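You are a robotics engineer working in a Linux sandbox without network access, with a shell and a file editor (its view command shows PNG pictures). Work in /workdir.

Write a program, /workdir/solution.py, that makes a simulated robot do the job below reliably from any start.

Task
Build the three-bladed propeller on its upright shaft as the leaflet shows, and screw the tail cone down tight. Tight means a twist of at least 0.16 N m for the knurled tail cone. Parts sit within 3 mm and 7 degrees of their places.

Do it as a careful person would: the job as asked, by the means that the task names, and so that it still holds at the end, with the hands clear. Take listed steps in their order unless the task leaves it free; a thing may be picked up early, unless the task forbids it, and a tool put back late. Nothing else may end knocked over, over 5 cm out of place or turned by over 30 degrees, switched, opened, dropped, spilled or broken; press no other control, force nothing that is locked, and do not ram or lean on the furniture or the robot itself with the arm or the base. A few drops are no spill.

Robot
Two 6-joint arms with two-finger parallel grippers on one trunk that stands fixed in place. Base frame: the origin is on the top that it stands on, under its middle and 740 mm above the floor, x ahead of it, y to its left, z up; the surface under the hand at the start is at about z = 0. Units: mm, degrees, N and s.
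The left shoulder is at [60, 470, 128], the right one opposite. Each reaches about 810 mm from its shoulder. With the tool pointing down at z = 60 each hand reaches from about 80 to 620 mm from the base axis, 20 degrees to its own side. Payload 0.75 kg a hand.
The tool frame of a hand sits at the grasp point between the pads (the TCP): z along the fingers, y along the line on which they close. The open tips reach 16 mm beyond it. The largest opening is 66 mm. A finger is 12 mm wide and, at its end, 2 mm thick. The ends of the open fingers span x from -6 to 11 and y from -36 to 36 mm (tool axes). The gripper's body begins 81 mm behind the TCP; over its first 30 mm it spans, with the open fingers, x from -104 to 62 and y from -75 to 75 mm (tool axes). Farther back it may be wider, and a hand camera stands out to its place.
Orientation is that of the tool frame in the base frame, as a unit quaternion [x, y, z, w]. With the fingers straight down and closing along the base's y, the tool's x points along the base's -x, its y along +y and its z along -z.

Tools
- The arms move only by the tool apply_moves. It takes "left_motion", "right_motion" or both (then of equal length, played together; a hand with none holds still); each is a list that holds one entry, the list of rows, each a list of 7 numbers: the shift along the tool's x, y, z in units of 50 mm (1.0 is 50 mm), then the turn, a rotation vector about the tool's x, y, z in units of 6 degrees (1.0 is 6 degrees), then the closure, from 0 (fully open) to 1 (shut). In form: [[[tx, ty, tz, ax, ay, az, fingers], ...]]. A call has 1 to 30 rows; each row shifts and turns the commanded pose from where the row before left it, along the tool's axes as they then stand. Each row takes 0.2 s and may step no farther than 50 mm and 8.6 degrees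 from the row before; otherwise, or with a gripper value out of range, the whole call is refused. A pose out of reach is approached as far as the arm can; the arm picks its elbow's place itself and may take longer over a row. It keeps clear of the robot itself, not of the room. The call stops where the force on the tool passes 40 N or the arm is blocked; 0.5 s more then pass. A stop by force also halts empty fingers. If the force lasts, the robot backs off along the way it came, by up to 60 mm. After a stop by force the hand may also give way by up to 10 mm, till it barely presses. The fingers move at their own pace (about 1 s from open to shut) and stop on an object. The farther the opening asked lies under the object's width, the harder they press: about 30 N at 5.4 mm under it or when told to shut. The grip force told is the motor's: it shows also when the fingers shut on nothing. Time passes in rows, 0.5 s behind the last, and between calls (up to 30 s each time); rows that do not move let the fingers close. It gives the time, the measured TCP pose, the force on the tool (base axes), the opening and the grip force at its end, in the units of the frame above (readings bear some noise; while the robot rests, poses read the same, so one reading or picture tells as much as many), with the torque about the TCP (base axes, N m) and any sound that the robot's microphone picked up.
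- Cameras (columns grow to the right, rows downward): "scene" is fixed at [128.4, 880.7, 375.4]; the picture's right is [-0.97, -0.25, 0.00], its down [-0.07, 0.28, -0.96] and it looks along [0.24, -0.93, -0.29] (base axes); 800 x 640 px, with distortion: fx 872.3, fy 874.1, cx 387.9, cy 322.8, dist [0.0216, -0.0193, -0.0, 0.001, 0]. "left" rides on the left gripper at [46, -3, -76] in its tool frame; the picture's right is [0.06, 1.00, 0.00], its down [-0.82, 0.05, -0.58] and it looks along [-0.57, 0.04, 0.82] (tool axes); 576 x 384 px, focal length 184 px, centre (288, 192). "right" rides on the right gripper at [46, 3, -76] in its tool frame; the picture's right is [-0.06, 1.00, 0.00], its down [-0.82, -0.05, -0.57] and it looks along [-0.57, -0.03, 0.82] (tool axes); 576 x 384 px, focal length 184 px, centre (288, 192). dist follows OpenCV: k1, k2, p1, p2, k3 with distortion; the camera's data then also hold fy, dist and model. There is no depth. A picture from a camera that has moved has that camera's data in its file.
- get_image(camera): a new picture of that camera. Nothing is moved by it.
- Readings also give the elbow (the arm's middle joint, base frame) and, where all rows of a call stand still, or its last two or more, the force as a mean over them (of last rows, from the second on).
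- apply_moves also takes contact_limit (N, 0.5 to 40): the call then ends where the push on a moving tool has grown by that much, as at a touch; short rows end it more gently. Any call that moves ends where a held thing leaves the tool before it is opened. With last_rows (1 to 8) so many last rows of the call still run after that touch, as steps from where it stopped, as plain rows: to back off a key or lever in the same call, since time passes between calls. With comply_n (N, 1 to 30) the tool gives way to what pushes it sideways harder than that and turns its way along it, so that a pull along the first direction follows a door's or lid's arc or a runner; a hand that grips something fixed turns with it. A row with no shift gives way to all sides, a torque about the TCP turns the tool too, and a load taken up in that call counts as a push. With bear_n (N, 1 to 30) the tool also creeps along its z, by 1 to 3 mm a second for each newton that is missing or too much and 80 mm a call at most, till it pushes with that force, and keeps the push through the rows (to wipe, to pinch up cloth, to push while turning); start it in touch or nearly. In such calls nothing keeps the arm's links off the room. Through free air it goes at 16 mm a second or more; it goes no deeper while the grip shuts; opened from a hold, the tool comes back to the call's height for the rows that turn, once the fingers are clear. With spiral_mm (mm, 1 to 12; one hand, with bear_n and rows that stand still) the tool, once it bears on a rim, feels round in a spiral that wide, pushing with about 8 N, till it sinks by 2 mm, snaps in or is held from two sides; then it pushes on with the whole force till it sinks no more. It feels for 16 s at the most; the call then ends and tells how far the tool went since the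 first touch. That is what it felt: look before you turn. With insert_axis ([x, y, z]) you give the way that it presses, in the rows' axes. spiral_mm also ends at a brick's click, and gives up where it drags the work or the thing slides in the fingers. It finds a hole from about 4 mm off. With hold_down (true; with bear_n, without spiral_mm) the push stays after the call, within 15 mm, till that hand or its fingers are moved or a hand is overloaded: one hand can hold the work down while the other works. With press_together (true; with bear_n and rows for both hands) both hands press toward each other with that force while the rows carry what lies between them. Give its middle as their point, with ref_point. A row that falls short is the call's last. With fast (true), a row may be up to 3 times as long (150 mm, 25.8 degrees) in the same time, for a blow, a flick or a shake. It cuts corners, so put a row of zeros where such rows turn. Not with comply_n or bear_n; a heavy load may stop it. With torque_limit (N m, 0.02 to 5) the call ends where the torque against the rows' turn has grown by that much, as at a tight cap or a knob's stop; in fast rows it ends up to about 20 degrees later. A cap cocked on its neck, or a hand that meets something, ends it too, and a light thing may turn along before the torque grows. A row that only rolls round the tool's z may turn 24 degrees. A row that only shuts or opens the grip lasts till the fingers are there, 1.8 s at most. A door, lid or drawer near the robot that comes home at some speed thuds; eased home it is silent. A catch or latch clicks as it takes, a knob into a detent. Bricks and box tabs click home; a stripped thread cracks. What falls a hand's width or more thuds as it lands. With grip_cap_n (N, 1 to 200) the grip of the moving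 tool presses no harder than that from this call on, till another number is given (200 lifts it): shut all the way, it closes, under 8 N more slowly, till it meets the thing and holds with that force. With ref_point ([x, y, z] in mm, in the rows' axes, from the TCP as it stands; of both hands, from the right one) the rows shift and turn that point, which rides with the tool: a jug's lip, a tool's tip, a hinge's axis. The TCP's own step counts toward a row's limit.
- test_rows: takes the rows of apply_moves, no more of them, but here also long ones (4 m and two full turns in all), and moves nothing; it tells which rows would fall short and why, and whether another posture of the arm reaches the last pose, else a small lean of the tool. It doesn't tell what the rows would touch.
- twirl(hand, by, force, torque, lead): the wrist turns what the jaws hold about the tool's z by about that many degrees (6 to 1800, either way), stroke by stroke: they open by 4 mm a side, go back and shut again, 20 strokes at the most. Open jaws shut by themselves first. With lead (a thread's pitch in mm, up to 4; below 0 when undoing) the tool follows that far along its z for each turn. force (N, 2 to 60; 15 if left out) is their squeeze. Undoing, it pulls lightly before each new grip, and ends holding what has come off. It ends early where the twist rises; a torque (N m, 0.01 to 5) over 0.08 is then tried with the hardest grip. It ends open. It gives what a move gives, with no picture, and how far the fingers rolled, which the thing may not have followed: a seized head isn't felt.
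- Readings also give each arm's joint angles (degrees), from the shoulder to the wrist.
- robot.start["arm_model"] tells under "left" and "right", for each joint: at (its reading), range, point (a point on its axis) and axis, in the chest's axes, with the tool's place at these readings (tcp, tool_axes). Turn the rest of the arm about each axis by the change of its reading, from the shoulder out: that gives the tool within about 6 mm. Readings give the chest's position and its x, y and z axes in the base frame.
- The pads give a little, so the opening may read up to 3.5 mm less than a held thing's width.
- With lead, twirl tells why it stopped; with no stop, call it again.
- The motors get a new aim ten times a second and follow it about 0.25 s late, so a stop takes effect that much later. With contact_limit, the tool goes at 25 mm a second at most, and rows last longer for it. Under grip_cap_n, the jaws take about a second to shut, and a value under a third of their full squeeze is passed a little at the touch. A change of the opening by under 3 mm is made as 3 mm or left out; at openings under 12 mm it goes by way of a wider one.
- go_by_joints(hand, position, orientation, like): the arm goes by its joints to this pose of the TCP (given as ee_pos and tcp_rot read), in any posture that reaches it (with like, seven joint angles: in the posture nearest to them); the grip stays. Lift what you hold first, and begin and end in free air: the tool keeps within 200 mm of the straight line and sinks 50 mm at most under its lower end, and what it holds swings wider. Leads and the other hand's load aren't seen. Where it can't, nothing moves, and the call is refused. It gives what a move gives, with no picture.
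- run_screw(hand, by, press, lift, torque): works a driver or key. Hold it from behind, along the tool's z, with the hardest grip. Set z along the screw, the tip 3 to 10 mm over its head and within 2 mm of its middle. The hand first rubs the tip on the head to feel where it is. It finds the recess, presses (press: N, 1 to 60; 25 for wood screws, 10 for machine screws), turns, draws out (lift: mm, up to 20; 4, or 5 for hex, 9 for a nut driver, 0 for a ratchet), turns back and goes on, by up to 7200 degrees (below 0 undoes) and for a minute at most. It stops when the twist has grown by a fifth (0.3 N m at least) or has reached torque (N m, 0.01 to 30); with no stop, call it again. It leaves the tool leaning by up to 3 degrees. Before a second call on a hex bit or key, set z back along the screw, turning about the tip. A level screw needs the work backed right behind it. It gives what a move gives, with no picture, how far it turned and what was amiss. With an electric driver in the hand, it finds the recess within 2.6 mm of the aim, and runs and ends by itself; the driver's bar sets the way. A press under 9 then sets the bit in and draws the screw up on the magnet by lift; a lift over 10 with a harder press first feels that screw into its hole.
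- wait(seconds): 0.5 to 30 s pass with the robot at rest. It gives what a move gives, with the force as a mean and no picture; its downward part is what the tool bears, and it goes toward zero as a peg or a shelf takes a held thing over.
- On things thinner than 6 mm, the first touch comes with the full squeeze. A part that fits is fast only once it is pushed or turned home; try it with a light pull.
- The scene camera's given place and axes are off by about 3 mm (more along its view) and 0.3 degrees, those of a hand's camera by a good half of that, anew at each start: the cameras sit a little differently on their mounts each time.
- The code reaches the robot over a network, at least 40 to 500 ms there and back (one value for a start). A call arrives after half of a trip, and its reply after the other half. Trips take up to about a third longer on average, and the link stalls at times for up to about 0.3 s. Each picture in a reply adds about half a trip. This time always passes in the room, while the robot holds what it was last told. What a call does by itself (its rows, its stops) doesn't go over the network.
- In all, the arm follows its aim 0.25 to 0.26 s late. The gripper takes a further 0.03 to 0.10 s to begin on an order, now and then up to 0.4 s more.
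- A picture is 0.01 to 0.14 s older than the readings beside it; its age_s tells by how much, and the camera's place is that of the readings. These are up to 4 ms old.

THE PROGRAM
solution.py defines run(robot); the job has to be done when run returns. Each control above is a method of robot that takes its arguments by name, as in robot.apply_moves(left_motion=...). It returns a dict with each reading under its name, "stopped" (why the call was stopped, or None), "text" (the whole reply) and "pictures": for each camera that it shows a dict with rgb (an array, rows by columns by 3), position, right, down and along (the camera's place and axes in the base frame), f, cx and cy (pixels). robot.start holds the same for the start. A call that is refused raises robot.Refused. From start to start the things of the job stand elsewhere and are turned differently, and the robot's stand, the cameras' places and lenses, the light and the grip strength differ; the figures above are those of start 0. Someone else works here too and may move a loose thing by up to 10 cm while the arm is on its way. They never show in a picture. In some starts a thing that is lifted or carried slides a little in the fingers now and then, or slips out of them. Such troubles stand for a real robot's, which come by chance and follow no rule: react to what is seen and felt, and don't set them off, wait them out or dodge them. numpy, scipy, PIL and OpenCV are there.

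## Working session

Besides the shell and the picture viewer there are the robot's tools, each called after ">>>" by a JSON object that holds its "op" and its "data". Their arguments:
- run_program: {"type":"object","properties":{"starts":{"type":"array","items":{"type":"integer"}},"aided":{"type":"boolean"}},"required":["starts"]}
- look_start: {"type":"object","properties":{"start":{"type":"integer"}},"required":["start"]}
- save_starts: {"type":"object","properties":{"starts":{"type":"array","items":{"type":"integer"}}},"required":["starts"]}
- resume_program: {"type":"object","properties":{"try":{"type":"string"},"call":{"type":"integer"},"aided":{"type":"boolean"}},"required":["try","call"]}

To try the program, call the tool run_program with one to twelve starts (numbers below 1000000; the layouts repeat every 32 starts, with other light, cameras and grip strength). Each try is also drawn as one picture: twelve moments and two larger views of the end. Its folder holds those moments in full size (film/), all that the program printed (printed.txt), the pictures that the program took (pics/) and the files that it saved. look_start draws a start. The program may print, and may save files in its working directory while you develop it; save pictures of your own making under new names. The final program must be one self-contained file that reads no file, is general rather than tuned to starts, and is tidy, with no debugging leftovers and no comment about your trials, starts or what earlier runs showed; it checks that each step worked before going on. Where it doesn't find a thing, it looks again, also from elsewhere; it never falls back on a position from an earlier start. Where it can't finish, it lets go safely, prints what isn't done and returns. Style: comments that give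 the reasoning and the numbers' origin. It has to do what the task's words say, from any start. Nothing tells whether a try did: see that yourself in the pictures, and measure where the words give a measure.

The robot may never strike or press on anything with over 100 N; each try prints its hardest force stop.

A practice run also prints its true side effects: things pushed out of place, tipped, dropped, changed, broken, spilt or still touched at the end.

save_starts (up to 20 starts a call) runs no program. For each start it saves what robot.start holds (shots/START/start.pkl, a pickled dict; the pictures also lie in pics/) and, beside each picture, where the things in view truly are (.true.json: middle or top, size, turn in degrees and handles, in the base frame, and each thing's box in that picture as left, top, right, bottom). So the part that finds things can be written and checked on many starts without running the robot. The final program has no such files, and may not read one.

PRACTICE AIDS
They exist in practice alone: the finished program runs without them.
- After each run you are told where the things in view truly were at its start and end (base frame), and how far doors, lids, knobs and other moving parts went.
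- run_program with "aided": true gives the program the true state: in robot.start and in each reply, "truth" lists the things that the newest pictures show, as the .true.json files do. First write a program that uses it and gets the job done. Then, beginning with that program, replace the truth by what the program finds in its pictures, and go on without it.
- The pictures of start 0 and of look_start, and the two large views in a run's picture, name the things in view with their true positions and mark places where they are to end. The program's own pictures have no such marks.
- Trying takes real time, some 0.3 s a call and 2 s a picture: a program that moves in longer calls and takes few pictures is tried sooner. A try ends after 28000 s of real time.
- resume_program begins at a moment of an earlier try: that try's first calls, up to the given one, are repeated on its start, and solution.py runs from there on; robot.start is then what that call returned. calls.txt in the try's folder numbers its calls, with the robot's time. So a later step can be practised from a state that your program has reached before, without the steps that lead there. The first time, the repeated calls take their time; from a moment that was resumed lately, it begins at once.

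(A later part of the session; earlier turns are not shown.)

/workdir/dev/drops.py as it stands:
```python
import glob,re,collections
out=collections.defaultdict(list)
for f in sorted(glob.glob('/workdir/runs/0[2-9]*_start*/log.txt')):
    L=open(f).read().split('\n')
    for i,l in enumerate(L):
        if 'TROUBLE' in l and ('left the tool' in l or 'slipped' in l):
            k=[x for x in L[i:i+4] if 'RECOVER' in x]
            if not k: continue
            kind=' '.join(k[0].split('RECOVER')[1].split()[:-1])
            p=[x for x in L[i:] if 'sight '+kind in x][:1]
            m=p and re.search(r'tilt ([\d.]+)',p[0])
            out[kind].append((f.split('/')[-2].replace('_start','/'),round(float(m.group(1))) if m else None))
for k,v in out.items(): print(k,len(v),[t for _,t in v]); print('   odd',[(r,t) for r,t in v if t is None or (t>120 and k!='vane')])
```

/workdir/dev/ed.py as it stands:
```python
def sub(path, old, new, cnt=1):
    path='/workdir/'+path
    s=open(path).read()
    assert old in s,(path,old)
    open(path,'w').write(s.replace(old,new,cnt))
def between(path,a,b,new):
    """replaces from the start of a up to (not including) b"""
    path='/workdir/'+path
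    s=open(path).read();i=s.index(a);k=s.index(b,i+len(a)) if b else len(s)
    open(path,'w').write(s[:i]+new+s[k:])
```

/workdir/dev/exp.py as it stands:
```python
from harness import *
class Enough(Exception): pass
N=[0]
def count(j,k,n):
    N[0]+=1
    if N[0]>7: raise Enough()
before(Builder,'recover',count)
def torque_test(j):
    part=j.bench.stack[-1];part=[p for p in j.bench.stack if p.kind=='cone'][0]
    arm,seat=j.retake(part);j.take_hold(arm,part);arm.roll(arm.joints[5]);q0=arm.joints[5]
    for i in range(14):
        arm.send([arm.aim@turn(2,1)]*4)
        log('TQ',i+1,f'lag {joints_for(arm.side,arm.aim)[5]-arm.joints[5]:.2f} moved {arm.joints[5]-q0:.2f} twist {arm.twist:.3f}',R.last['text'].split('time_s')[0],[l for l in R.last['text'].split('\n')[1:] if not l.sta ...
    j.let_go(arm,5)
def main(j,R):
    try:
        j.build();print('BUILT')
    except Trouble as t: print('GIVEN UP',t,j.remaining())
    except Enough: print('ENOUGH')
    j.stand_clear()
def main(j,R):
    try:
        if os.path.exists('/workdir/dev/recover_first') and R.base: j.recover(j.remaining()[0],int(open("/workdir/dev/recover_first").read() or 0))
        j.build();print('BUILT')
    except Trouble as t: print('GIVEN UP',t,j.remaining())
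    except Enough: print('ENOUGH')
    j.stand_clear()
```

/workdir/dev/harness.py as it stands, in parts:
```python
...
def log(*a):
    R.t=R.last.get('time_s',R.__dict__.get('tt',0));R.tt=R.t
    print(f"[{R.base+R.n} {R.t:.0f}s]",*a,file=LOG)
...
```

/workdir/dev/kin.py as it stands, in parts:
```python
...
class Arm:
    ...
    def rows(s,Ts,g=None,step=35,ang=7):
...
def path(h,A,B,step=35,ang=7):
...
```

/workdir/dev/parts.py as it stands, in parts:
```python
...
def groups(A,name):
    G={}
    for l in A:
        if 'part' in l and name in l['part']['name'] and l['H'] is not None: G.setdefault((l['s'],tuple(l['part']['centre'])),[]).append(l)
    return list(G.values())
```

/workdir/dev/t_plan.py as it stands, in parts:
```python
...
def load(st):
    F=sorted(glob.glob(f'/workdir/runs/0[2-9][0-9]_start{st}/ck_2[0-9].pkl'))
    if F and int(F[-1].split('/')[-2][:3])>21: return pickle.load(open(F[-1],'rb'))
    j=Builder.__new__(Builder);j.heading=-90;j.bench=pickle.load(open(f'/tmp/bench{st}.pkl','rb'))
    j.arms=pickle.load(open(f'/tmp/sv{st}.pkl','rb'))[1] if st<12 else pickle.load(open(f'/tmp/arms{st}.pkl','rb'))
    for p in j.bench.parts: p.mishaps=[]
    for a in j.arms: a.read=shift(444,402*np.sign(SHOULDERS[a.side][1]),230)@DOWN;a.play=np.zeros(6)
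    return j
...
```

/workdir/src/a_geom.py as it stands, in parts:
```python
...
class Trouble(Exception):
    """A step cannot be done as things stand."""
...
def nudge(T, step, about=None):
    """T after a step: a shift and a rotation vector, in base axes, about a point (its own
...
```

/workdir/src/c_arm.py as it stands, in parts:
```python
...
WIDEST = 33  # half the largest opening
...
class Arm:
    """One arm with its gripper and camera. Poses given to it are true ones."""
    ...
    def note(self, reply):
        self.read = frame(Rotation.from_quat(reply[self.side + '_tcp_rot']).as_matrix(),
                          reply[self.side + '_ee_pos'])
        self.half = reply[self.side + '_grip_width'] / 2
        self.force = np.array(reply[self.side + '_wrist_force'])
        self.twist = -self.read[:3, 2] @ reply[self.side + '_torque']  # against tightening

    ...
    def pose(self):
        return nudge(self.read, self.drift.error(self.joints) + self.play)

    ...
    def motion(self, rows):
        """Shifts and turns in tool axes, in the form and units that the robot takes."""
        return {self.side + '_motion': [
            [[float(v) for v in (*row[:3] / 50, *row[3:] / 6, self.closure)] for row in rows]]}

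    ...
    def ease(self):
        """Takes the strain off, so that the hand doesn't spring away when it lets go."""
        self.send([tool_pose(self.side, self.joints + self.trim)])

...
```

```bash
cd /workdir && cp dev/exp.py dev/exp_plain.py && cat >> dev/exp.py <<'E'

# practice only (aided runs): let go of each part once in mid carry, to exercise the recovery
import random
DROPPED=set()
plain=Arm.play_rows
def dropping(arm,rows,**k):
    import harness
    J,R=harness.J,harness.R
    names=[sys._getframe(i).f_code.co_name for i in range(1,5)]
    if 'truth' in R.start and not R.base and arm.load is not None and 'travel' in names:
        key=arm.load.kind,sum(p.kind==arm.load.kind for p in J.bench.stack)
        n=random.randint(4,13)
        if key not in DROPPED and len(rows)>=n and random.random()<.85:
            DROPPED.add(key);N[0]-=1
            m=arm.motion(rows[:n]);r=m[arm.side+'_motion'][0]
            for row in r[-2:]: row[6]=max(0,1-(arm.half+4)/WIDEST)
            arm.note(arm.robot.apply_moves(**m));arm.aim=arm.read
            log('DROP',key,arm.pose[:3,3].round())
            arm.note(arm.robot.apply_moves(**arm.motion(np.zeros((5,6)))))
            arm.ease()
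            raise Trouble('dropped on purpose')
    return plain(arm,rows,**k)
Arm.play_rows=dropping
E
grep -n "def send" -A16 src/c_arm.py | head -20
```

```text
218:    def send(self, aims):
219-        """Plays the aims as rows of at most 50 mm and 8.6 degrees, 30 to a call."""
220-        rows = []
221-        for aim in aims:
222-            start, step = self.aim, gap(self.aim, aim)
223-            count = int(max(length(step[:3]) / 48, length(step[3:]) / 8.4)) + 1
224-            for i in range(1, count + 1):
225-                row = invert(self.aim) @ nudge(start, step * i / count)
226-                self.aim = nudge(start, step * i / count)
227-                rows.append(gap(np.eye(4), row))
228-        for first in range(0, len(rows), 30):
229-            stopped = self.play_rows(rows[first:first + 30])
230-            if stopped:
231-                raise Trouble(stopped.split(';')[0])
232-
233-    def drive(self, path, dwell=2, free=True):
234-        """Follows joint angles, aiming ahead by the lag; at rest it aims at the end,
```

```bash
cd /workdir && python3 - <<'E'
import sys; sys.path.insert(0,'dev')
from ed import *
sub('dev/exp.py',"plain=Arm.play_rows\n","plain=Arm.play_rows\nA0=[None]\nbefore(Arm,'send',lambda a,aims:A0.__setitem__(0,a.aim))\n")
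sub('dev/exp.py',"for i in range(1,5)]\n","for i in range(1,6)];aim,A0[0]=A0[0],None\n")
sub('dev/exp.py',"and 'travel' in names:","and 'travel' in names and aim is not None:")
sub('dev/exp.py',"arm.note(arm.robot.apply_moves(**m));arm.aim=arm.read\n","arm.note(arm.robot.apply_moves(**m))\n            for row in rows[:n]: aim=aim@nudge(np.eye(4),row)\n            arm.aim=aim\n")
sub('dev/exp.py',"            arm.ease()\n","")
E
cd dev && python3 -c "import harness,exp; print('ok')"
```

```text
ok
```

>>> {"op": "run_program", "data": {"starts": [0,1,2,3,4,5,6,7,8,9,10,11], "aided": true}}

```text
start 0: the program ran to its end; ended at 1531 s after 935 calls; force stops 0; side effects: none; picture: runs/042_start0/film.png
truly, at the start (base frame, mm): flanged stern bearing middle [229.0, 179.0, 26.0], turned 163.0 degrees; red thrust washer middle [270.0, 280.0, 22.0], turned -90.0 degrees; dowelled hub half middle [429.0, 113.0, 23.0], turned 1.0 degrees; propeller vane middle [163.0, -8.0, 6.0], turned -92.0 degrees; propeller vane middle [345.0, -100.0, 18.0], turned -172.0 degrees; propeller vane middle [463.0, -75.0, 17.0], turned 67.0 degrees; toothed hub half middle [360.0, 290.0, 22.0], turned -90.0 degrees; knurled tail cone middle [460.0, 302.0, 26.0], turned 39.0 degrees; blue shaft block middle [320.0, 75.0, 64.0], turned -90.0 degrees; propeller board middle [345.0, 75.0, 18.0], turned -90.0 degrees; propeller leaflet middle [620.0, 134.0, 133.0], turned -92.0 degrees; yellow duster middle [329.0, 556.0, 13.0], its own corners [[216.0, 480.0, 1.0], [433.0, 486.0, 1.0], [429.0, 641.0, 1.0], [228.0, 640.0, 1.0]], 40% lying open
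truly, at the end (base frame, mm): flanged stern bearing middle [320.0, 75.0, 52.0], turned 59.0 degrees; red thrust washer middle [321.0, 75.0, 68.0], turned -98.0 degrees; dowelled hub half middle [320.0, 75.0, 81.0], turned 30.0 degrees; propeller vane middle [280.0, 98.0, 85.0], turned 150.0 degrees; propeller vane middle [320.0, 28.0, 85.0], turned -91.0 degrees; propeller vane middle [361.0, 98.0, 85.0], turned 29.0 degrees; toothed hub half middle [320.0, 75.0, 92.0], turned -91.0 degrees; knurled tail cone middle [320.0, 75.0, 122.0], turned -21.0 degrees; yellow duster middle [329.0, 556.0, 13.0], its own corners [[216.0, 480.0, 1.0], [433.0, 486.0, 1.0], [429.0, 641.0, 1.0], [228.0, 640.0, 1.0]], 40% lying open; propeller leaflet middle [620.0, 134.0, 133.0], turned -92.0 degrees; blue shaft block middle [320.0, 75.0, 64.0], turned -90.0 degrees; propeller board middle [345.0, 75.0, 18.0], turned -90.0 degrees
Starting over on a part: dropped on purpose
Starting over on a part: dropped on purpose
Starting over on a part: dropped on purpose
Starting over on a part: dropped on purpose
Starting over on a part: dropped on purpose
Starting over on a part: dropped on purpose
Starting over on a part: dropped on purpose
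BUILT

start 1: the program ran to its end; ended at 1542 s after 787 calls; force stops 0; side effects: none; picture: runs/042_start1/film.png
truly, at the start (base frame, mm): flanged stern bearing middle [183.0, 269.0, 14.0], turned 92.0 degrees; red thrust washer middle [270.0, 230.0, 22.0], turned -90.0 degrees; dowelled hub half middle [396.0, 205.0, 23.0], turned 49.0 degrees; propeller vane middle [206.0, -154.0, 10.0], turned 76.0 degrees; propeller vane middle [343.0, -147.0, 30.0], turned -90.0 degrees; propeller vane middle [448.0, -151.0, 18.0], turned -90.0 degrees; toothed hub half middle [433.0, 110.0, 22.0], turned -109.0 degrees; knurled tail cone middle [458.0, -52.0, 26.0], turned 83.0 degrees; blue shaft block middle [320.0, 25.0, 64.0], turned -90.0 degrees; propeller board middle [345.0, 25.0, 18.0], turned -90.0 degrees; yellow duster middle [328.0, 506.0, 13.0], its own corners [[216.0, 430.0, 1.0], [433.0, 436.0, 1.0], [429.0, 591.0, 1.0], [228.0, 590.0, 1.0]], 40% lying open; propeller leaflet middle [612.0, -19.0, 133.0], turned -90.0 degrees
truly, at the end (base frame, mm): flanged stern bearing middle [320.0, 26.0, 52.0], turned 99.0 degrees; dowelled hub half middle [320.0, 26.0, 81.0], turned 32.0 degrees; propeller vane middle [279.0, 48.0, 85.0], turned 152.0 degrees; propeller vane middle [322.0, -21.0, 85.0], turned -88.0 degrees; propeller vane middle [360.0, 51.0, 85.0], turned 32.0 degrees; toothed hub half middle [320.0, 26.0, 92.0], turned -88.0 degrees; knurled tail cone middle [320.0, 26.0, 122.0], turned -95.0 degrees; yellow duster middle [328.0, 506.0, 13.0], its own corners [[216.0, 430.0, 1.0], [433.0, 436.0, 1.0], [429.0, 591.0, 1.0], [228.0, 590.0, 1.0]], 40% lying open; propeller leaflet middle [612.0, -19.0, 133.0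], turned -90.0 degrees; red tape gun middle [344.0, 779.0, 29.0], turned 10.0 degrees; blue shaft block middle [320.0, 26.0, 64.0], turned -90.0 degrees; propeller board middle [345.0, 26.0, 18.0], turned -90.0 degrees
Starting over on a part: dropped on purpose
Starting over on a part: dropped on purpose
Starting over on a part: dropped on purpose
Starting over on a part: dropped on purpose
Starting over on a part: dropped on purpose
BUILT

start 2: the program ran to its end; ended at 1775 s after 1011 calls; force stops 0; side effects: none; picture: runs/042_start2/film.png
truly, at the start (base frame, mm): flanged stern bearing middle [162.0, 211.0, 19.0], turned 43.0 degrees; red thrust washer middle [220.0, 130.0, 22.0], turned -90.0 degrees; dowelled hub half middle [315.0, 126.0, 23.0], turned 71.0 degrees; propeller vane middle [161.0, -304.0, 11.0], turned -71.0 degrees; propeller vane middle [212.0, 64.0, 18.0], turned 176.0 degrees; propeller vane middle [407.0, -185.0, 17.0], turned -6.0 degrees; toothed hub half middle [405.0, 39.0, 22.0], turned -65.0 degrees; knurled tail cone middle [448.0, -154.0, 14.0], turned -25.0 degrees; blue shaft block middle [270.0, -75.0, 64.0], turned -90.0 degrees; propeller board middle [295.0, -75.0, 18.0], turned -90.0 degrees; yellow duster middle [278.0, 406.0, 13.0], its own corners [[166.0, 330.0, 1.0], [383.0, 336.0, 1.0], [379.0, 491.0, 1.0], [178.0, 490.0, 1.0]], 40% lying open; propeller leaflet middle [573.0, -55.0, 133.0], turned -92.0 degrees
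truly, at the end (base frame, mm): flanged stern bearing middle [270.0, -74.0, 52.0], turned 133.0 degrees; dowelled hub half middle [270.0, -74.0, 81.0], turned -90.0 degrees; propeller vane middle [269.0, -122.0, 85.0], turned -92.0 degrees; propeller vane middle [230.0, -51.0, 85.0], turned 150.0 degrees; propeller vane middle [311.0, -51.0, 85.0], turned 30.0 degrees; toothed hub half middle [270.0, -74.0, 92.0], turned 30.0 degrees; knurled tail cone middle [270.0, -75.0, 122.0], turned -101.0 degrees; yellow duster middle [278.0, 406.0, 13.0], its own corners [[166.0, 330.0, 1.0], [383.0, 336.0, 1.0], [379.0, 491.0, 1.0], [178.0, 490.0, 1.0]], 40% lying open; propeller leaflet middle [573.0, -55.0, 133.0], turned -92.0 degrees; propeller board middle [295.0, -75.0, 18.0], turned -90.0 degrees; blue shaft block middle [270.0, -75.0, 64.0], turned -90.0 degrees
Starting over on a part: dropped on purpose
Starting over on a part: dropped on purpose
Starting over on a part: dropped on purpose
Starting over on a part: dropped on purpose
Starting over on a part: dropped on purpose
Starting over on a part: dropped on purpose
Starting over on a part: dropped on purpose
Starting over on a part: no way to take the cone
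Starting over on a part: no way to take the cone
BUILT

start 3: the program ran to its end; ended at 1586 s after 895 calls; force stops 0; side effects: lp cover was dropped, not set down; lp cone was dropped, not set down; lp blade0 was dropped, not set down; picture: runs/042_start3/film.png
truly, at the start (base frame, mm): flanged stern bearing middle [326.0, -78.0, 26.0], turned -89.0 degrees; red thrust washer middle [270.0, 230.0, 22.0], turned -90.0 degrees; dowelled hub half middle [360.0, 155.0, 29.0], turned -90.0 degrees; propeller vane middle [207.0, -173.0, 13.0], turned 167.0 degrees; propeller vane middle [308.0, -195.0, 18.0], turned 115.0 degrees; propeller vane middle [473.0, -35.0, 13.0], turned 29.0 degrees; toothed hub half middle [432.0, 214.0, 22.0], turned 178.0 degrees; knurled tail cone middle [434.0, 87.0, 26.0], turned -134.0 degrees; blue shaft block middle [320.0, 25.0, 64.0], turned -90.0 degrees; propeller board middle [345.0, 25.0, 18.0], turned -90.0 degrees; propeller leaflet middle [629.0, 37.0, 133.0], turned -91.0 degrees; yellow duster middle [328.0, 506.0, 13.0], its own corners [[216.0, 430.0, 1.0], [433.0, 436.0, 1.0], [429.0, 591.0, 1.0], [228.0, 590.0, 1.0]], 40% lying open
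truly, at the end (base frame, mm): flanged stern bearing middle [320.0, 25.0, 52.0], turned -49.0 degrees; dowelled hub half middle [320.0, 25.0, 81.0], turned -90.0 degrees; propeller vane middle [361.0, 48.0, 85.0], turned 30.0 degrees; propeller vane middle [320.0, -22.0, 85.0], turned -91.0 degrees; propeller vane middle [280.0, 48.0, 85.0], turned 149.0 degrees; toothed hub half middle [321.0, 24.0, 92.0], turned 30.0 degrees; knurled tail cone middle [320.0, 25.0, 122.0], turned 48.0 degrees; yellow duster middle [328.0, 506.0, 13.0], its own corners [[216.0, 430.0, 1.0], [433.0, 436.0, 1.0], [429.0, 591.0, 1.0], [228.0, 590.0, 1.0]], 40% lying open; propeller leaflet middle [629.0, 37.0, 133.0], turned -91.0 degrees; red tape gun middle [344.0, 779.0, 29.0], turned 10.0 degrees; blue shaft block middle [320.0, 25.0, 64.0], turned -90.0 degrees; propeller board middle [345.0, 25.0, 18.0], turned -90.0 degrees
Starting over on a part: dropped on purpose
Starting over on a part: dropped on purpose
Starting over on a part: dropped on purpose
Starting over on a part: dropped on purpose
Starting over on a part: dropped on purpose
Starting over on a part: dropped on purpose
Starting over on a part: dropped on purpose
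BUILT

start 4: the program ran to its end; ended at 1694 s after 1005 calls; force stops 0; side effects: none; picture: runs/042_start4/film.png
truly, at the start (base frame, mm): flanged stern bearing middle [258.0, 209.0, 20.0], turned -8.0 degrees; red thrust washer middle [220.0, 130.0, 22.0], turned -90.0 degrees; dowelled hub half middle [435.0, -79.0, 18.0], turned -107.0 degrees; propeller vane middle [131.0, -184.0, 6.0], turned -25.0 degrees; propeller vane middle [151.0, 111.0, 13.0], turned 173.0 degrees; propeller vane middle [373.0, -247.0, 30.0], turned -90.0 degrees; toothed hub half middle [392.0, 91.0, 22.0], turned 12.0 degrees; knurled tail cone middle [369.0, -161.0, 26.0], turned 125.0 degrees; blue shaft block middle [270.0, -75.0, 64.0], turned -90.0 degrees; propeller board middle [295.0, -75.0, 18.0], turned -90.0 degrees; yellow duster middle [278.0, 406.0, 13.0], its own corners [[166.0, 330.0, 1.0], [383.0, 336.0, 1.0], [379.0, 491.0, 1.0], [178.0, 490.0, 1.0]], 40% lying open; propeller leaflet middle [578.0, -105.0, 133.0], turned -90.0 degrees
truly, at the end (base frame, mm): flanged stern bearing middle [270.0, -75.0, 52.0], turned -86.0 degrees; red thrust washer middle [270.0, -75.0, 68.0], turned -26.0 degrees; dowelled hub half middle [270.0, -74.0, 81.0], turned -90.0 degrees; propeller vane middle [310.0, -51.0, 85.0], turned 31.0 degrees; propeller vane middle [229.0, -51.0, 85.0], turned 150.0 degrees; propeller vane middle [270.0, -122.0, 85.0], turned -89.0 degrees; toothed hub half middle [270.0, -75.0, 92.0], turned 31.0 degrees; knurled tail cone middle [270.0, -74.0, 122.0], turned -144.0 degrees; yellow duster middle [278.0, 406.0, 13.0], its own corners [[166.0, 330.0, 1.0], [383.0, 336.0, 1.0], [379.0, 491.0, 1.0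], [178.0, 490.0, 1.0]], 40% lying open; propeller leaflet middle [578.0, -105.0, 133.0], turned -90.0 degrees; propeller board middle [295.0, -75.0, 18.0], turned -90.0 degrees; blue shaft block middle [270.0, -74.0, 64.0], turned -90.0 degrees
Starting over on a part: dropped on purpose
Starting over on a part: dropped on purpose
Starting over on a part: dropped on purpose
Starting over on a part: dropped on purpose
Starting over on a part: dropped on purpose
Starting over on a part: dropped on purpose
Starting over on a part: stopped in row 9 (right hand): the held thing left the tool
Starting over on a part: dropped on purpose
BUILT

start 5: the program ran to its end; ended at 953 s after 388 calls; force stops 0; side effects: none; picture: runs/042_start5/film.png
truly, at the start (base frame, mm): flanged stern bearing middle [363.0, 224.0, 26.0], turned 176.0 degrees; red thrust washer middle [270.0, 180.0, 22.0], turned -90.0 degrees; dowelled hub half middle [360.0, 105.0, 29.0], turned -90.0 degrees; propeller vane middle [241.0, -275.0, 15.0], turned -2.0 degrees; propeller vane middle [219.0, 58.0, 17.0], turned -86.0 degrees; propeller vane middle [394.0, -222.0, 18.0], turned 81.0 degrees; toothed hub half middle [462.0, -15.0, 22.0], turned -19.0 degrees; knurled tail cone middle [491.0, -93.0, 14.0], turned -86.0 degrees; blue shaft block middle [320.0, -25.0, 64.0], turned -90.0 degrees; propeller board middle [345.0, -25.0, 18.0], turned -90.0 degrees; yellow duster middle [328.0, 456.0, 13.0], its own corners [[216.0, 380.0, 1.0], [433.0, 386.0, 1.0], [429.0, 541.0, 1.0], [228.0, 540.0, 1.0]], 40% lying open; propeller leaflet middle [630.0, -32.0, 133.0], turned -90.0 degrees
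truly, at the end (base frame, mm): flanged stern bearing middle [343.0, 6.0, 52.0], turned 133.0 degrees; red thrust washer middle [270.0, 180.0, 22.0], turned -90.0 degrees; dowelled hub half middle [360.0, 105.0, 29.0], turned -90.0 degrees; propeller vane middle [241.0, -275.0, 15.0], turned -2.0 degrees; propeller vane middle [219.0, 58.0, 17.0], turned -86.0 degrees; propeller vane middle [394.0, -222.0, 18.0], turned 81.0 degrees; toothed hub half middle [462.0, -15.0, 22.0], turned -19.0 degrees; knurled tail cone middle [491.0, -93.0, 14.0], turned -86.0 degrees; propeller leaflet middle [630.0, -32.0, 133.0], turned -90.0 degrees; blue shaft block middle [320.0, -25.0, 64.0], turned -90.0 degrees; propeller board middle [345.0, -25.0, 18.0], turned -90.0 degrees
Starting over on a part: dropped on purpose
Starting over on a part: no way to take the bearing
Starting over on a part: no way to take the bearing
Starting over on a part: no way to take the bearing
Starting over on a part: no way to take the bearing
Starting over on a part: no way to take the bearing
Starting over on a part: no way to take the bearing
Starting over on a part: no way to take the bearing
Starting over on a part: no way to take the bearing
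ENOUGH

start 6: the program ran to its end; ended at 1184 s after 552 calls; force stops 0; side effects: none; picture: runs/042_start6/film.png
truly, at the start (base frame, mm): flanged stern bearing middle [297.0, 342.0, 26.0], turned 5.0 degrees; red thrust washer middle [270.0, 280.0, 22.0], turned -90.0 degrees; dowelled hub half middle [464.0, 301.0, 23.0], turned -101.0 degrees; propeller vane middle [195.0, -86.0, 9.0], turned 64.0 degrees; propeller vane middle [336.0, -152.0, 18.0], turned -106.0 degrees; propeller vane middle [452.0, -118.0, 18.0], turned 72.0 degrees; toothed hub half middle [484.0, 30.0, 18.0], turned -2.0 degrees; knurled tail cone middle [418.0, 156.0, 26.0], turned -79.0 degrees; blue shaft block middle [320.0, 75.0, 64.0], turned -90.0 degrees; propeller board middle [345.0, 75.0, 18.0], turned -90.0 degrees; yellow duster middle [328.0, 556.0, 13.0], its own corners [[216.0, 480.0, 1.0], [433.0, 486.0, 1.0], [429.0, 641.0, 1.0], [228.0, 640.0, 1.0]], 40% lying open; propeller leaflet middle [628.0, 94.0, 133.0], turned -91.0 degrees
truly, at the end (base frame, mm): flanged stern bearing middle [320.0, 75.0, 52.0], turned -16.0 degrees; red thrust washer middle [320.0, 75.0, 68.0], turned -106.0 degrees; dowelled hub half middle [361.0, 111.0, 49.0], turned -18.0 degrees; propeller vane middle [194.0, -86.0, 9.0], turned 65.0 degrees; propeller vane middle [336.0, -152.0, 18.0], turned -106.0 degrees; propeller vane middle [452.0, -118.0, 18.0], turned 72.0 degrees; toothed hub half middle [484.0, 30.0, 18.0], turned -2.0 degrees; knurled tail cone middle [418.0, 155.0, 26.0], turned -79.0 degrees; yellow duster middle [328.0, 556.0, 13.0], its own corners [[216.0, 480.0, 1.0], [433.0, 486.0, 1.0], [429.0, 641.0, 1.0], [228.0, 640.0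, 1.0]], 40% lying open; propeller leaflet middle [628.0, 94.0, 133.0], turned -91.0 degrees; blue shaft block middle [320.0, 75.0, 64.0], turned -90.0 degrees; propeller board middle [345.0, 75.0, 18.0], turned -90.0 degrees
Starting over on a part: dropped on purpose
Starting over on a part: dropped on purpose
Starting over on a part: dropped on purpose
Starting over on a part: no way to take the dowelled half
Starting over on a part: no dowelled half is to be seen
Starting over on a part: no way to take the dowelled half
Starting over on a part: the dowelled half is not where it was
Starting over on a part: no way to take the dowelled half
Starting over on a part: no dowelled half is to be seen
Starting over on a part: no way to take the dowelled half
Starting over on a part: no dowelled half is to be seen
ENOUGH

start 7: the program ran to its end; ended at 1311 s after 697 calls; force stops 0; side effects: none; picture: runs/042_start7/film.png
truly, at the start (base frame, mm): flanged stern bearing middle [349.0, 305.0, 26.0], turned -47.0 degrees; red thrust washer middle [270.0, 280.0, 22.0], turned -90.0 degrees; dowelled hub half middle [420.0, 119.0, 23.0], turned -2.0 degrees; propeller vane middle [204.0, -167.0, 13.0], turned -140.0 degrees; propeller vane middle [345.0, -118.0, 18.0], turned 75.0 degrees; propeller vane middle [347.0, -29.0, 18.0], turned -176.0 degrees; toothed hub half middle [485.0, 46.0, 18.0], turned -72.0 degrees; knurled tail cone middle [427.0, 256.0, 26.0], turned -65.0 degrees; blue shaft block middle [320.0, 75.0, 64.0], turned -90.0 degrees; propeller board middle [345.0, 75.0, 18.0], turned -90.0 degrees; propeller leaflet middle [630.0, 63.0, 133.0], turned -90.0 degrees; yellow duster middle [328.0, 556.0, 13.0], its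 own corners [[216.0, 480.0, 1.0], [433.0, 486.0, 1.0], [429.0, 641.0, 1.0], [228.0, 640.0, 1.0]], 40% lying open
truly, at the end (base frame, mm): flanged stern bearing middle [320.0, 75.0, 52.0], turned -75.0 degrees; dowelled hub half middle [320.0, 75.0, 81.0], turned 32.0 degrees; propeller vane middle [360.0, 99.0, 85.0], turned 31.0 degrees; propeller vane middle [322.0, 28.0, 85.0], turned -88.0 degrees; propeller vane middle [279.0, 97.0, 85.0], turned 152.0 degrees; toothed hub half middle [320.0, 75.0, 92.0], turned -89.0 degrees; knurled tail cone middle [320.0, 75.0, 122.0], turned -82.0 degrees; yellow duster middle [328.0, 556.0, 13.0], its own corners [[216.0, 480.0, 1.0], [433.0, 486.0, 1.0], [429.0, 641.0, 1.0], [228.0, 640.0, 1.0]], 40% lying open; blue shaft block middle [320.0, 75.0, 64.0], turned -90.0 degrees; propeller board middle [345.0, 75.0, 18.0], turned -90.0 degrees; propeller leaflet middle [630.0, 63.0, 133.0], turned -90.0 degrees
Starting over on a part: dropped on purpose
Starting over on a part: dropped on purpose
Starting over on a part: dropped on purpose
Starting over on a part: dropped on purpose
BUILT

start 8: the program ran to its end; ended at 1105 s after 564 calls; force stops 0; side effects: none; picture: runs/042_start8/film.png
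truly, at the start (base frame, mm): flanged stern bearing middle [234.0, 284.0, 14.0], turned -1.0 degrees; red thrust washer middle [270.0, 180.0, 22.0], turned -90.0 degrees; dowelled hub half middle [366.0, 110.0, 29.0], turned -41.0 degrees; propeller vane middle [197.0, 52.0, 10.0], turned 62.0 degrees; propeller vane middle [343.0, -197.0, 30.0], turned -90.0 degrees; propeller vane middle [465.0, 152.0, 15.0], turned 20.0 degrees; toothed hub half middle [360.0, 190.0, 22.0], turned -90.0 degrees; knurled tail cone middle [492.0, 31.0, 14.0], turned 112.0 degrees; blue shaft block middle [320.0, -25.0, 64.0], turned -90.0 degrees; propeller board middle [345.0, -25.0, 18.0], turned -90.0 degrees; yellow duster middle [329.0, 456.0, 13.0], its own corners [[216.0, 380.0, 1.0], [433.0, 386.0, 1.0], [429.0, 541.0, 1.0], [228.0, 540.0, 1.0]], 40% lying open; propeller leaflet middle [625.0, -25.0, 133.0], turned -90.0 degrees
truly, at the end (base frame, mm): flanged stern bearing middle [320.0, -25.0, 52.0], turned -108.0 degrees; red thrust washer middle [320.0, -25.0, 68.0], turned -107.0 degrees; dowelled hub half middle [358.0, 143.0, 23.0], turned 31.0 degrees; propeller vane middle [197.0, 52.0, 10.0], turned 64.0 degrees; propeller vane middle [343.0, -197.0, 30.0], turned -90.0 degrees; propeller vane middle [466.0, 151.0, 15.0], turned 20.0 degrees; toothed hub half middle [360.0, 196.0, 22.0], turned -93.0 degrees; knurled tail cone middle [492.0, 31.0, 14.0], turned 112.0 degrees; yellow duster middle [329.0, 456.0, 13.0], its own corners [[216.0, 380.0, 1.0], [433.0, 386.0, 1.0], [429.0, 541.0, 1.0], [228.0, 540.0, 1.0]], 40% lying open; propeller leaflet middle [625.0, -25.0, 133.0], turned -90.0 degrees; blue shaft block middle [320.0, -25.0, 64.0],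 turned -90.0 degrees; propeller board middle [345.0, -25.0, 18.0], turned -90.0 degrees
Starting over on a part: dropped on purpose
Starting over on a part: dropped on purpose
Starting over on a part: dropped on purpose
Starting over on a part: no dowelled half is to be seen
Starting over on a part: no way to take the dowelled half
Starting over on a part: no way to take the dowelled half
Starting over on a part: no way to take the dowelled half
Starting over on a part: no dowelled half is to be seen
Starting over on a part: no way to take the dowelled half
Starting over on a part: no dowelled half is to be seen
Starting over on a part: no way to take the dowelled half
ENOUGH

start 9: the program ran to its end; ended at 1192 s after 650 calls; force stops 0; side effects: none; picture: runs/042_start9/film.png
truly, at the start (base frame, mm): flanged stern bearing middle [254.0, 163.0, 26.0], turned 177.0 degrees; red thrust washer middle [270.0, 280.0, 22.0], turned -90.0 degrees; dowelled hub half middle [467.0, 262.0, 23.0], turned 161.0 degrees; propeller vane middle [181.0, -62.0, 6.0], turned 1.0 degrees; propeller vane middle [343.0, -97.0, 30.0], turned -90.0 degrees; propeller vane middle [425.0, 84.0, 18.0], turned 106.0 degrees; toothed hub half middle [360.0, 290.0, 22.0], turned -90.0 degrees; knurled tail cone middle [512.0, 185.0, 14.0], turned -9.0 degrees; blue shaft block middle [320.0, 75.0, 64.0], turned -90.0 degrees; propeller board middle [345.0, 75.0, 18.0], turned -90.0 degrees; yellow duster middle [328.0, 556.0, 13.0], its own corners [[216.0, 480.0, 1.0], [433.0, 486.0, 1.0], [429.0, 641.0, 1.0], [228.0, 640.0, 1.0]], 40% lying open; propeller leaflet middle [625.0, 75.0, 133.0], turned -90.0 degrees
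truly, at the end (base frame, mm): flanged stern bearing middle [320.0, 75.0, 52.0], turned 166.0 degrees; dowelled hub half middle [320.0, 75.0, 81.0], turned 145.0 degrees; propeller vane middle [363.0, 95.0, 83.0], turned 26.0 degrees; propeller vane middle [317.0, 28.0, 83.0], turned -94.0 degrees; propeller vane middle [333.0, 107.0, 74.0], turned 139.0 degrees; toothed hub half middle [360.0, 290.0, 22.0], turned -90.0 degrees; knurled tail cone middle [512.0, 185.0, 14.0], turned -9.0 degrees; yellow duster middle [329.0, 557.0, 13.0], its own corners [[216.0, 480.0, 1.0], [434.0, 486.0, 1.0], [430.0, 643.0, 1.0], [228.0, 640.0, 1.0]], 40% lying open; propeller leaflet middle [625.0, 75.0, 133.0], turned -90.0 degrees; blue shaft block middle [320.0, 75.0, 64.0], turned -90.0 degrees; propeller board middle [345.0, 75.0, 18.0], turned -90.0 degrees
Starting over on a part: the bearing is not where it was
Starting over on a part: dropped on purpose
Starting over on a part: dropped on purpose
Starting over on a part: dropped on purpose
Starting over on a part: no vane is to be seen
Starting over on a part: no vane is to be seen
Starting over on a part: the vane is not where it was
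Starting over on a part: no vane is to be seen
Starting over on a part: no vane is to be seen
Starting over on a part: no vane is to be seen
Starting over on a part: the vane is not where it was
ENOUGH

start 10: the program ran to its end; ended at 1326 s after 813 calls; force stops 0; side effects: none; picture: runs/042_start10/film.png
truly, at the start (base frame, mm): flanged stern bearing middle [311.0, 337.0, 26.0], turned -41.0 degrees; red thrust washer middle [270.0, 280.0, 22.0], turned -90.0 degrees; dowelled hub half middle [481.0, 146.0, 19.0], turned 104.0 degrees; propeller vane middle [207.0, -92.0, 12.0], turned 60.0 degrees; propeller vane middle [321.0, -97.0, 21.0], turned 19.0 degrees; propeller vane middle [464.0, 37.0, 17.0], turned 52.0 degrees; toothed hub half middle [438.0, 305.0, 22.0], turned -45.0 degrees; knurled tail cone middle [346.0, 272.0, 26.0], turned 159.0 degrees; yellow duster middle [329.0, 556.0, 13.0], its own corners [[216.0, 480.0, 1.0], [433.0, 486.0, 1.0], [429.0, 641.0, 1.0], [228.0, 640.0, 1.0]], 40% lying open; blue shaft block middle [320.0, 75.0, 64.0], turned -90.0 degrees; propeller leaflet middle [626.0, 93.0, 133.0], turned -89.0 degrees
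truly, at the end (base frame, mm): flanged stern bearing middle [320.0, 75.0, 52.0], turned -72.0 degrees; dowelled hub half middle [320.0, 75.0, 81.0], turned -89.0 degrees; propeller vane middle [361.0, 98.0, 85.0], turned 30.0 degrees; propeller vane middle [320.0, 28.0, 85.0], turned -91.0 degrees; propeller vane middle [280.0, 99.0, 85.0], turned 149.0 degrees; toothed hub half middle [320.0, 75.0, 92.0], turned -91.0 degrees; knurled tail cone middle [320.0, 75.0, 122.0], turned 172.0 degrees; yellow duster middle [329.0, 556.0, 13.0], its own corners [[216.0, 480.0, 1.0], [433.0, 486.0, 1.0], [429.0, 641.0, 1.0], [228.0, 640.0, 1.0]], 40% lying open; propeller leaflet middle [626.0, 93.0, 133.0], turned -89.0 degrees; blue shaft block middle [320.0, 75.0, 64.0], turned -90.0 degrees; propeller board middle [345.0, 75.0, 18.0], turned -90.0 degrees
Starting over on a part: dropped on purpose
Starting over on a part: dropped on purpose
Starting over on a part: dropped on purpose
Starting over on a part: dropped on purpose
Starting over on a part: the toothed half is not where it was
Starting over on a part: dropped on purpose
BUILT

start 11: the program ran to its end; ended at 1407 s after 798 calls; force stops 0; side effects: none; picture: runs/042_start11/film.png
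truly, at the start (base frame, mm): flanged stern bearing middle [197.0, 42.0, 26.0], turned -96.0 degrees; red thrust washer middle [220.0, 130.0, 22.0], turned -90.0 degrees; dowelled hub half middle [308.0, 81.0, 27.0], turned -90.0 degrees; propeller vane middle [243.0, -260.0, 18.0], turned -6.0 degrees; propeller vane middle [395.0, 179.0, 18.0], turned 53.0 degrees; propeller vane middle [397.0, -244.0, 18.0], turned -108.0 degrees; toothed hub half middle [370.0, -59.0, 22.0], turned 90.0 degrees; knurled tail cone middle [379.0, 56.0, 26.0], turned -163.0 degrees; blue shaft block middle [270.0, -75.0, 64.0], turned -90.0 degrees; propeller board middle [295.0, -75.0, 18.0], turned -90.0 degrees; propeller leaflet middle [561.0, 0.0, 133.0], turned -88.0 degrees; yellow duster middle [279.0, 406.0, 13.0], its own corners [[166.0, 330.0, 1.0], [383.0, 336.0, 1.0], [379.0, 491.0, 1.0], [178.0, 490.0, 1.0]], 40% lying open
truly, at the end (base frame, mm): flanged stern bearing middle [270.0, -74.0, 52.0], turned -114.0 degrees; red thrust washer middle [270.0, -74.0, 68.0], turned -91.0 degrees; dowelled hub half middle [271.0, -74.0, 81.0], turned -91.0 degrees; propeller vane middle [230.0, -50.0, 85.0], turned 150.0 degrees; propeller vane middle [269.0, -121.0, 85.0], turned -91.0 degrees; propeller vane middle [311.0, -51.0, 85.0], turned 29.0 degrees; toothed hub half middle [270.0, -74.0, 92.0], turned 149.0 degrees; knurled tail cone middle [270.0, -74.0, 122.0], turned 81.0 degrees; yellow duster middle [279.0, 406.0, 13.0], its own corners [[166.0, 330.0, 1.0], [383.0, 336.0, 1.0], [379.0, 491.0, 1.0], [178.0, 490.0, 1.0]], 40% lying open; propeller board middle [295.0, -74.0, 18.0], turned -90.0 degrees; blue shaft block middle [270.0, -74.0, 64.0],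 turned -90.0 degrees; propeller leaflet middle [561.0, 0.0, 133.0], turned -88.0 degrees
Starting over on a part: dropped on purpose
Starting over on a part: dropped on purpose
Starting over on a part: dropped on purpose
Starting over on a part: dropped on purpose
Starting over on a part: dropped on purpose
BUILT
```

```bash
cd /workdir; for s in 5 6 8 9; do echo "=== $s"; grep -n DROP runs/042_start$s/log.txt | tail -1; n=$(grep -n DROP runs/042_start$s/log.txt | tail -1 | cut -d: -f1); tail -n +$n runs/042_start$s/log.txt | grep -E "sight|TROUBLE|CHECKP|stack|    (bearing|dowelled|vane) " | head -24 | cut -c1-130; done; grep -h DROP runs/042*/log.txt | cut -d']' -f2- | awk '{print $NF}' | tr -d '].' | sort -n | tr '\n' ' '; grep DROP runs/042_start3/log.txt
```

```text
=== 5
18:[46 108s] DROP ('bearing', 0) [328. -19. 163.]
[47 110s] TROUBLE dropped on purpose
[47 110s] CHECKPOINT 47 recover
[57 110s] on_stack bearing 0.12 [ 0.4 -0.  34.7 -0.5 -0.8 -0.1]
[57 110s] stack []
[82 110s]     vane 1.14 [ 216.1 -267.7   15.6] tilt 26.3 xhead -2.3 zhead 87
[82 110s]     vane 1.12 [ 394.3 -246.1   22.4] tilt 17.9 xhead 80.4 zhead 141
[82 110s]     bearing 1.04 [348.7  11.3  65.4] tilt 175.1 xhead 178.8 zhead -22
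[82 110s]     vane 0.97 [223.3  93.4  19.2] tilt 13.0 xhead -85.7 zhead -158
[82 110s]     dowelled half 0.96 [365.9 111.   18.4] tilt 2.0 xhead -89.5 zhead -119
[82 110s] CHECKPOINT 82 bearing
[90 110s] sight bearing 0.64 [348.6  11.4  65.9] tilt 179.1 xhead 179.8 zhead 86
[90 110s] TROUBLE no way to take the bearing
[90 110s] CHECKPOINT 90 recover
[99 110s] on_stack bearing 0.11 [ 0.5 -0.4 48.3 -1.2 -1.9  0.1]
[99 110s] stack []
[124 110s]     vane 1.05 [ 394.4 -246.    22.1] tilt 17.9 xhead 80.7 zhead 141
[124 110s]     vane 0.99 [ 216.2 -268.    15.4] tilt 26.5 xhead -1.9 zhead 89
[124 110s]     dowelled half 0.97 [366.  110.3  17.6] tilt 2.1 xhead 150.5 zhead 128
[124 110s]     bearing 0.93 [348.6  11.4  65.8] tilt 177.7 xhead -176.5 zhead -79
[124 110s]     vane 0.93 [223.4  93.5  19.2] tilt 13.0 xhead -86.0 zhead -157
[124 110s] CHECKPOINT 124 bearing
[132 110s] sight bearing 0.98 [348.7  11.5  65.7] tilt 176.9 xhead -176.9 zhead -93
[132 110s] TROUBLE no way to take the bearing
[132 110s] CHECKPOINT 132 recover
=== 6
114:[231 429s] DROP ('dowelled half', 0) [337.  75. 158.]
[232 431s] TROUBLE dropped on purpose
[232 431s] CHECKPOINT 232 recover
[242 431s] on_stack dowelled half 0.14 [  0.6   0.7   8.2   2.2  -1.  -20.8]
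[242 431s] stack []
[267 431s]     vane 1.10 [ 454.8 -144.9   22.1] tilt 17.4 xhead 71.7 zhead 134
[267 431s]     vane 1.02 [ 356.9 -121.9   22.4] tilt 15.5 xhead -106.8 zhead -49
[267 431s]     dowelled half 1.00 [374.  112.7  61.2] tilt 177.7 xhead 107.6 zhead -83
[267 431s]     vane 0.95 [ 194.2 -111.6   10.9] tilt 43.4 xhead 64.6 zhead 151
[267 431s] CHECKPOINT 267 dowelled half
[276 431s] sight dowelled half 0.87 [374.  112.8  60.2] tilt 177.7 xhead 101.2 zhead -6
[276 431s] TROUBLE no way to take the dowelled half
[276 431s] CHECKPOINT 276 recover
[286 431s] on_stack dowelled half 0.17 [ -3.8   2.6  12.5   1.7  16.4 -52.6]
[286 431s] stack []
[312 431s]     vane 1.08 [ 455.1 -144.6   21.8] tilt 17.4 xhead 71.8 zhead 134
[312 431s]     vane 0.99 [ 356.9 -121.9   21.7] tilt 16.6 xhead -107.0 zhead -44
[312 431s]     vane 0.99 [339.5  87.2  51.9] tilt 26.4 xhead 35.2 zhead 133
[312 431s] CHECKPOINT 312 dowelled half
[312 431s] TROUBLE no dowelled half is to be seen
[312 431s] CHECKPOINT 312 recover
[321 431s] on_stack dowelled half 0.15 [ 1.2 -0.7 10.5 -4.3 -3.5  2.1]
[321 431s] stack []
[346 431s]     vane 1.11 [ 455.1 -145.    21.7] tilt 16.5 xhead 72.3 zhead 138
[346 431s]     vane 1.06 [ 356.8 -121.9   21.9] tilt 17.0 xhead -106.7 zhead -43
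=== 8
119:[250 448s] DROP ('dowelled half', 0) [324. -28. 156.]
[251 450s] TROUBLE dropped on purpose
[251 450s] CHECKPOINT 251 recover
[261 450s] on_stack dowelled half 0.13 [ 1.5 -0.9  3.2 -6.1 -6.7 43. ]
[261 450s] stack []
[286 450s]     vane 1.13 [ 347.1 -169.8   31.9] tilt 6.2 xhead -89.8 zhead -130
[286 450s]     vane 1.09 [442.2 138.5  23.6] tilt 28.0 xhead 19.9 zhead 78
[286 450s]     vane 0.87 [187.4  21.6   9.8] tilt 46.7 xhead 63.7 zhead 153
[286 450s] CHECKPOINT 286 dowelled half
[286 450s] TROUBLE no dowelled half is to be seen
[286 450s] CHECKPOINT 286 recover
[294 450s] on_stack dowelled half 0.16 [ -2.8   2.8   8.9   7.    9.7 -18.3]
[294 450s] stack []
[319 450s]     vane 1.08 [442.4 138.5  22.3] tilt 26.4 xhead 19.8 zhead 77
[319 450s]     vane 1.03 [ 347.  -169.7   31.1] tilt 4.7 xhead -90.0 zhead -132
[319 450s]     vane 0.93 [187.2  21.7   9.5] tilt 46.4 xhead 63.6 zhead 152
[319 450s]     dowelled half 0.92 [361.7 140.5  33.7] tilt 176.6 xhead 45.1 zhead -83
[319 450s] CHECKPOINT 319 dowelled half
[327 450s] sight dowelled half 0.86 [361.1 140.3  34.4] tilt 176.8 xhead 46.5 zhead -21
[327 450s] TROUBLE no way to take the dowelled half
[327 450s] CHECKPOINT 327 recover
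[335 450s] on_stack dowelled half 0.13 [  2.4   1.7   0.2   9.9  -2.5 -67.3]
[335 450s] stack []
[360 450s]     vane 1.13 [ 347.2 -169.7   31.6] tilt 4.6 xhead -90.1 zhead -131
[360 450s]     vane 1.02 [442.4 138.4  22.9] tilt 27.0 xhead 20.0 zhead 77
=== 9
181:[352 641s] DROP ('vane', 1) [298.  79. 207.]
[353 643s] TROUBLE dropped on purpose
[353 643s] CHECKPOINT 353 recover
[363 643s] on_stack vane 0.15 [ -0.4   0.5  -0.9  -3.    5.  -13.8]
[363 643s] on_stack vane 0.61 [-0.1 -0.2  0.3 -0.6  4.6  0.4]
[363 643s] on_stack vane 0.25 [ 0.2 -0.3 -1.2  0.1  0.2 -1.8]
[363 643s] stack [('vane', True)]
[388 643s]     vane 1.15 [333.9 -72.6  31.4] tilt 6.0 xhead -90.2 zhead -138
[388 643s] CHECKPOINT 388 vane
[394 643s] sight vane 1.17 [333.8 -72.7  31.7] tilt 4.2 xhead -89.9 zhead -114
[428 758s] on_stack vane 0.69 [ 0.4 -0.1  0.6  4.5 -0.9  0.1]
[428 758s] on_stack vane 0.61 [-0.2 -0.1  0.5  0.7  4.7  0. ]
[428 758s] on_stack vane 0.20 [  0.3   0.3   0.5   2.    1.3 -14.3]
[428 758s] stack [('vane', True), ('vane', True)]
[428 758s] CHECKPOINT 428 vane
[428 758s] TROUBLE no vane is to be seen
[428 758s] CHECKPOINT 428 recover
[436 758s] on_stack vane 0.72 [-0.4  0.3 -0.5  3.   0.1  1.4]
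[436 758s] on_stack vane 0.70 [0.1 0.  1.  0.7 5.4 0.3]
[436 758s] on_stack vane 0.11 [ 0.4  0.8 -1.5 -0.2  2.2  1.7]
[436 758s] stack [('vane', True), ('vane', True)]
[462 758s] CHECKPOINT 462 vane
[462 758s] TROUBLE no vane is to be seen
[462 758s] CHECKPOINT 462 recover
[471 758s] on_stack vane 0.71 [ 0.2 -0.   1.2  4.8 -0.6  0.6]
62 94 95 104 110 132 135 136 139 141 142 143 143 143 147 148 149 150 150 151 152 152 152 153 153 154 156 156 156 156 157 158 158 159 160 160 161 161 161 161 162 163 164 165 165 165 165 167 168 169 178 181 183 185 193 199 207 [42 85s] DROP ('bearing', 0) [326.  34. 165.]
[174 304s] DROP ('dowelled half', 0) [346.  75. 168.]
[276 486s] DROP ('vane', 0) [366. -84. 162.]
[370 651s] DROP ('vane', 1) [287. -81. 161.]
[462 812s] DROP ('vane', 2) [432. -27. 167.]
[558 972s] DROP ('toothed half', 0) [330.  33. 158.]
[666 1159s] DROP ('cone', 0) [411. 109. 199.]
```

```bash
cd /workdir/dev && cat > drops2.py <<'E'
import glob,re,pickle,numpy as np
from rec import load
for f in sorted(glob.glob('/workdir/runs/0[3-9]*_start*/log.txt')):
    L=[l for l in open(f) if 'TROUBLE' in l and 'left the tool' in l]
    if not L: continue
    run=f.split('/')[-2];R=load(run);txt=open(f).read()
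    m=re.search(r'stock board \[ *(\S+)\. +(\S+)\.',txt)
    if not m: continue
    b=np.array(m.groups(),float)
    for i,(n,k,r) in enumerate(R):
        if 'left the tool' in str(r.get('stopped')):
            side='left' if 'left hand' in r['stopped'] else 'right'
            prev=[x[2][side+'_ee_pos'] for x in R[:i] if side+'_ee_pos' in x[2]]
            shut=[j for j in range(1,i) if R[j][0]=='apply_moves' and side+'_motion' in R[j][1] and R[j][1][side+'_motion'][0][-1][6]<1][-1]+1
            while R[shut][0]!='apply_moves': shut+=1
            p0=np.array(R[shut][2][side+'_ee_pos']);p=np.array(r[side+'_ee_pos'])
            kind=re.search(r'\[%d [^\n]*RECOVER ([a-z ]+)'%i,txt)
            print(run,i,kind and kind.group(1),r['stopped'][11:17],'of',len(k[side+'_motion'][0]),'z %.0f'%p[2],'to shaft %.0f'%np.linalg.norm(p[:2]-b),'from pick %.0f up %.0f'%(np.linalg.norm(p-p0),p[2]-p0[2]),'t %.1f'%(r['time_s']-R[shut][2]['time_s']))
E
python3 drops2.py
```

```text
030_start33 216 None row 6  of 8 z 63 to shaft 200 from pick 24 up 24 t 2.0
031_start64 437 cone  row 6  of 21 z 115 to shaft 145 from pick 95 up 92 t 5.4
031_start67 174 dowelled half  row 5  of 10 z 154 to shaft 52 from pick 140 up 118 t 7.4
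031_start68 318 vane  row 6  of 7 z 96 to shaft 169 from pick 52 up 52 t 5.1
031_start68 497 cone  row 5  of 20 z 170 to shaft 83 from pick 144 up 135 t 5.5
031_start68 678 cone  row 8  of 8 z 72 to shaft 148 from pick 45 up 45 t 5.5
031_start69 279 vane  row 7  of 7 z 81 to shaft 266 from pick 53 up 53 t 5.2
031_start70 508 cone  row 7  of 9 z 64 to shaft 122 from pick 26 up 26 t 2.6
031_start70 622 cone  row 11 of 17 z 106 to shaft 150 from pick 87 up 86 t 7.0
031_start70 680 cone  row 15 of 25 z 57 to shaft 157 from pick 45 up 30 t 8.6
031_start72 492 toothed half  row 5  of 12 z 148 to shaft 133 from pick 144 up 114 t 7.5
031_start76 171 vane  row 9  of 9 z 54 to shaft 230 from pick 29 up 29 t 2.5
031_start76 221 vane  row 6  of 8 z 56 to shaft 244 from pick 30 up 30 t 2.0
033_start80 261 vane  row 7  of 9 z 61 to shaft 282 from pick 25 up 25 t 2.3
033_start80 314 vane  row 6  of 9 z 57 to shaft 284 from pick 22 up 22 t 2.1
033_start83 321 toothed half  row 7  of 9 z 58 to shaft 251 from pick 27 up 27 t 2.5
033_start84 245 vane  row 9  of 9 z 80 to shaft 150 from pick 59 up 59 t 5.6
033_start84 479 cone  row 6  of 9 z 54 to shaft 156 from pick 28 up 28 t 2.4
033_start85 209 vane  row 9  of 9 z 52 to shaft 174 from pick 29 up 29 t 2.3
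033_start85 346 vane  row 9  of 9 z 54 to shaft 171 from pick 26 up 26 t 2.7
033_start86 386 toothed half  row 5  of 12 z 140 to shaft 144 from pick 138 up 106 t 7.1
034_start93 391 cone  row 7  of 9 z 76 to shaft 137 from pick 57 up 57 t 5.6
034_start94 147 dowelled half  row 6  of 8 z 75 to shaft 140 from pick 45 up 45 t 4.9
034_start94 295 vane  row 6  of 9 z 64 to shaft 147 from pick 19 up 19 t 2.1
034_start94 386 vane  row 6  of 8 z 63 to shaft 138 from pick 19 up 19 t 2.0
034_start97 270 vane  row 7  of 9 z 49 to shaft 171 from pick 24 up 23 t 2.4
034_start97 360 toothed half  row 9  of 9 z 55 to shaft 140 from pick 22 up 22 t 2.5
036_start100 258 vane  row 6  of 9 z 69 to shaft 177 from pick 24 up 24 t 2.2
036_start100 354 toothed half  row 9  of 9 z 55 to shaft 204 from pick 24 up 24 t 2.9
036_start100 483 cone  row 7  of 9 z 56 to shaft 147 from pick 25 up 25 t 2.2
036_start102 125 dowelled half  row 7  of 7 z 76 to shaft 260 from pick 45 up 45 t 5.9
036_start102 268 vane  row 20 of 27 z 130 to shaft 58 from pick 204 up 95 t 10.7
036_start110 44 bearing  row 9  of 9 z 87 to shaft 103 from pick 47 up 47 t 5.3
038_start113 347 toothed half  row 6  of 12 z 157 to shaft 98 from pick 175 up 126 t 7.2
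038_start115 166 vane  row 9  of 10 z 90 to shaft 139 from pick 64 up 63 t 5.4
039_start125 137 dowelled half  row 6  of 6 z 79 to shaft 137 from pick 39 up 39 t 5.4
039_start125 231 vane  row 7  of 13 z 158 to shaft 62 from pick 186 up 134 t 7.8
039_start125 353 vane  row 9  of 9 z 63 to shaft 179 from pick 27 up 27 t 2.7
039_start128 443 cone  row 9  of 9 z 56 to shaft 140 from pick 36 up 36 t 2.2
039_start130 44 bearing  row 5  of 21 z 120 to shaft 218 from pick 124 up 89 t 7.2
039_start130 230 vane  row 6  of 8 z 81 to shaft 147 from pick 46 up 46 t 5.0
039_start132 133 dowelled half  row 6  of 10 z 73 to shaft 157 from pick 48 up 48 t 4.8
040_start142 43 bearing  row 8  of 9 z 91 to shaft 102 from pick 49 up 49 t 5.7
040_start147 187 vane  row 7  of 9 z 84 to shaft 142 from pick 59 up 59 t 5.1
041_start148 43 bearing  row 7  of 7 z 84 to shaft 135 from pick 46 up 46 t 4.9
041_start149 145 dowelled half  row 10 of 15 z 179 to shaft 37 from pick 210 up 153 t 9.7
041_start150 248 vane  row 7  of 9 z 64 to shaft 135 from pick 19 up 18 t 2.3
041_start150 299 vane  row 6  of 8 z 66 to shaft 129 from pick 20 up 20 t 2.1
041_start158 537 cone  row 9  of 9 z 56 to shaft 138 from pick 36 up 36 t 2.9
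042_start4 669 toothed half  row 9  of 9 z 78 to shaft 155 from pick 50 up 50 t 5.5
```

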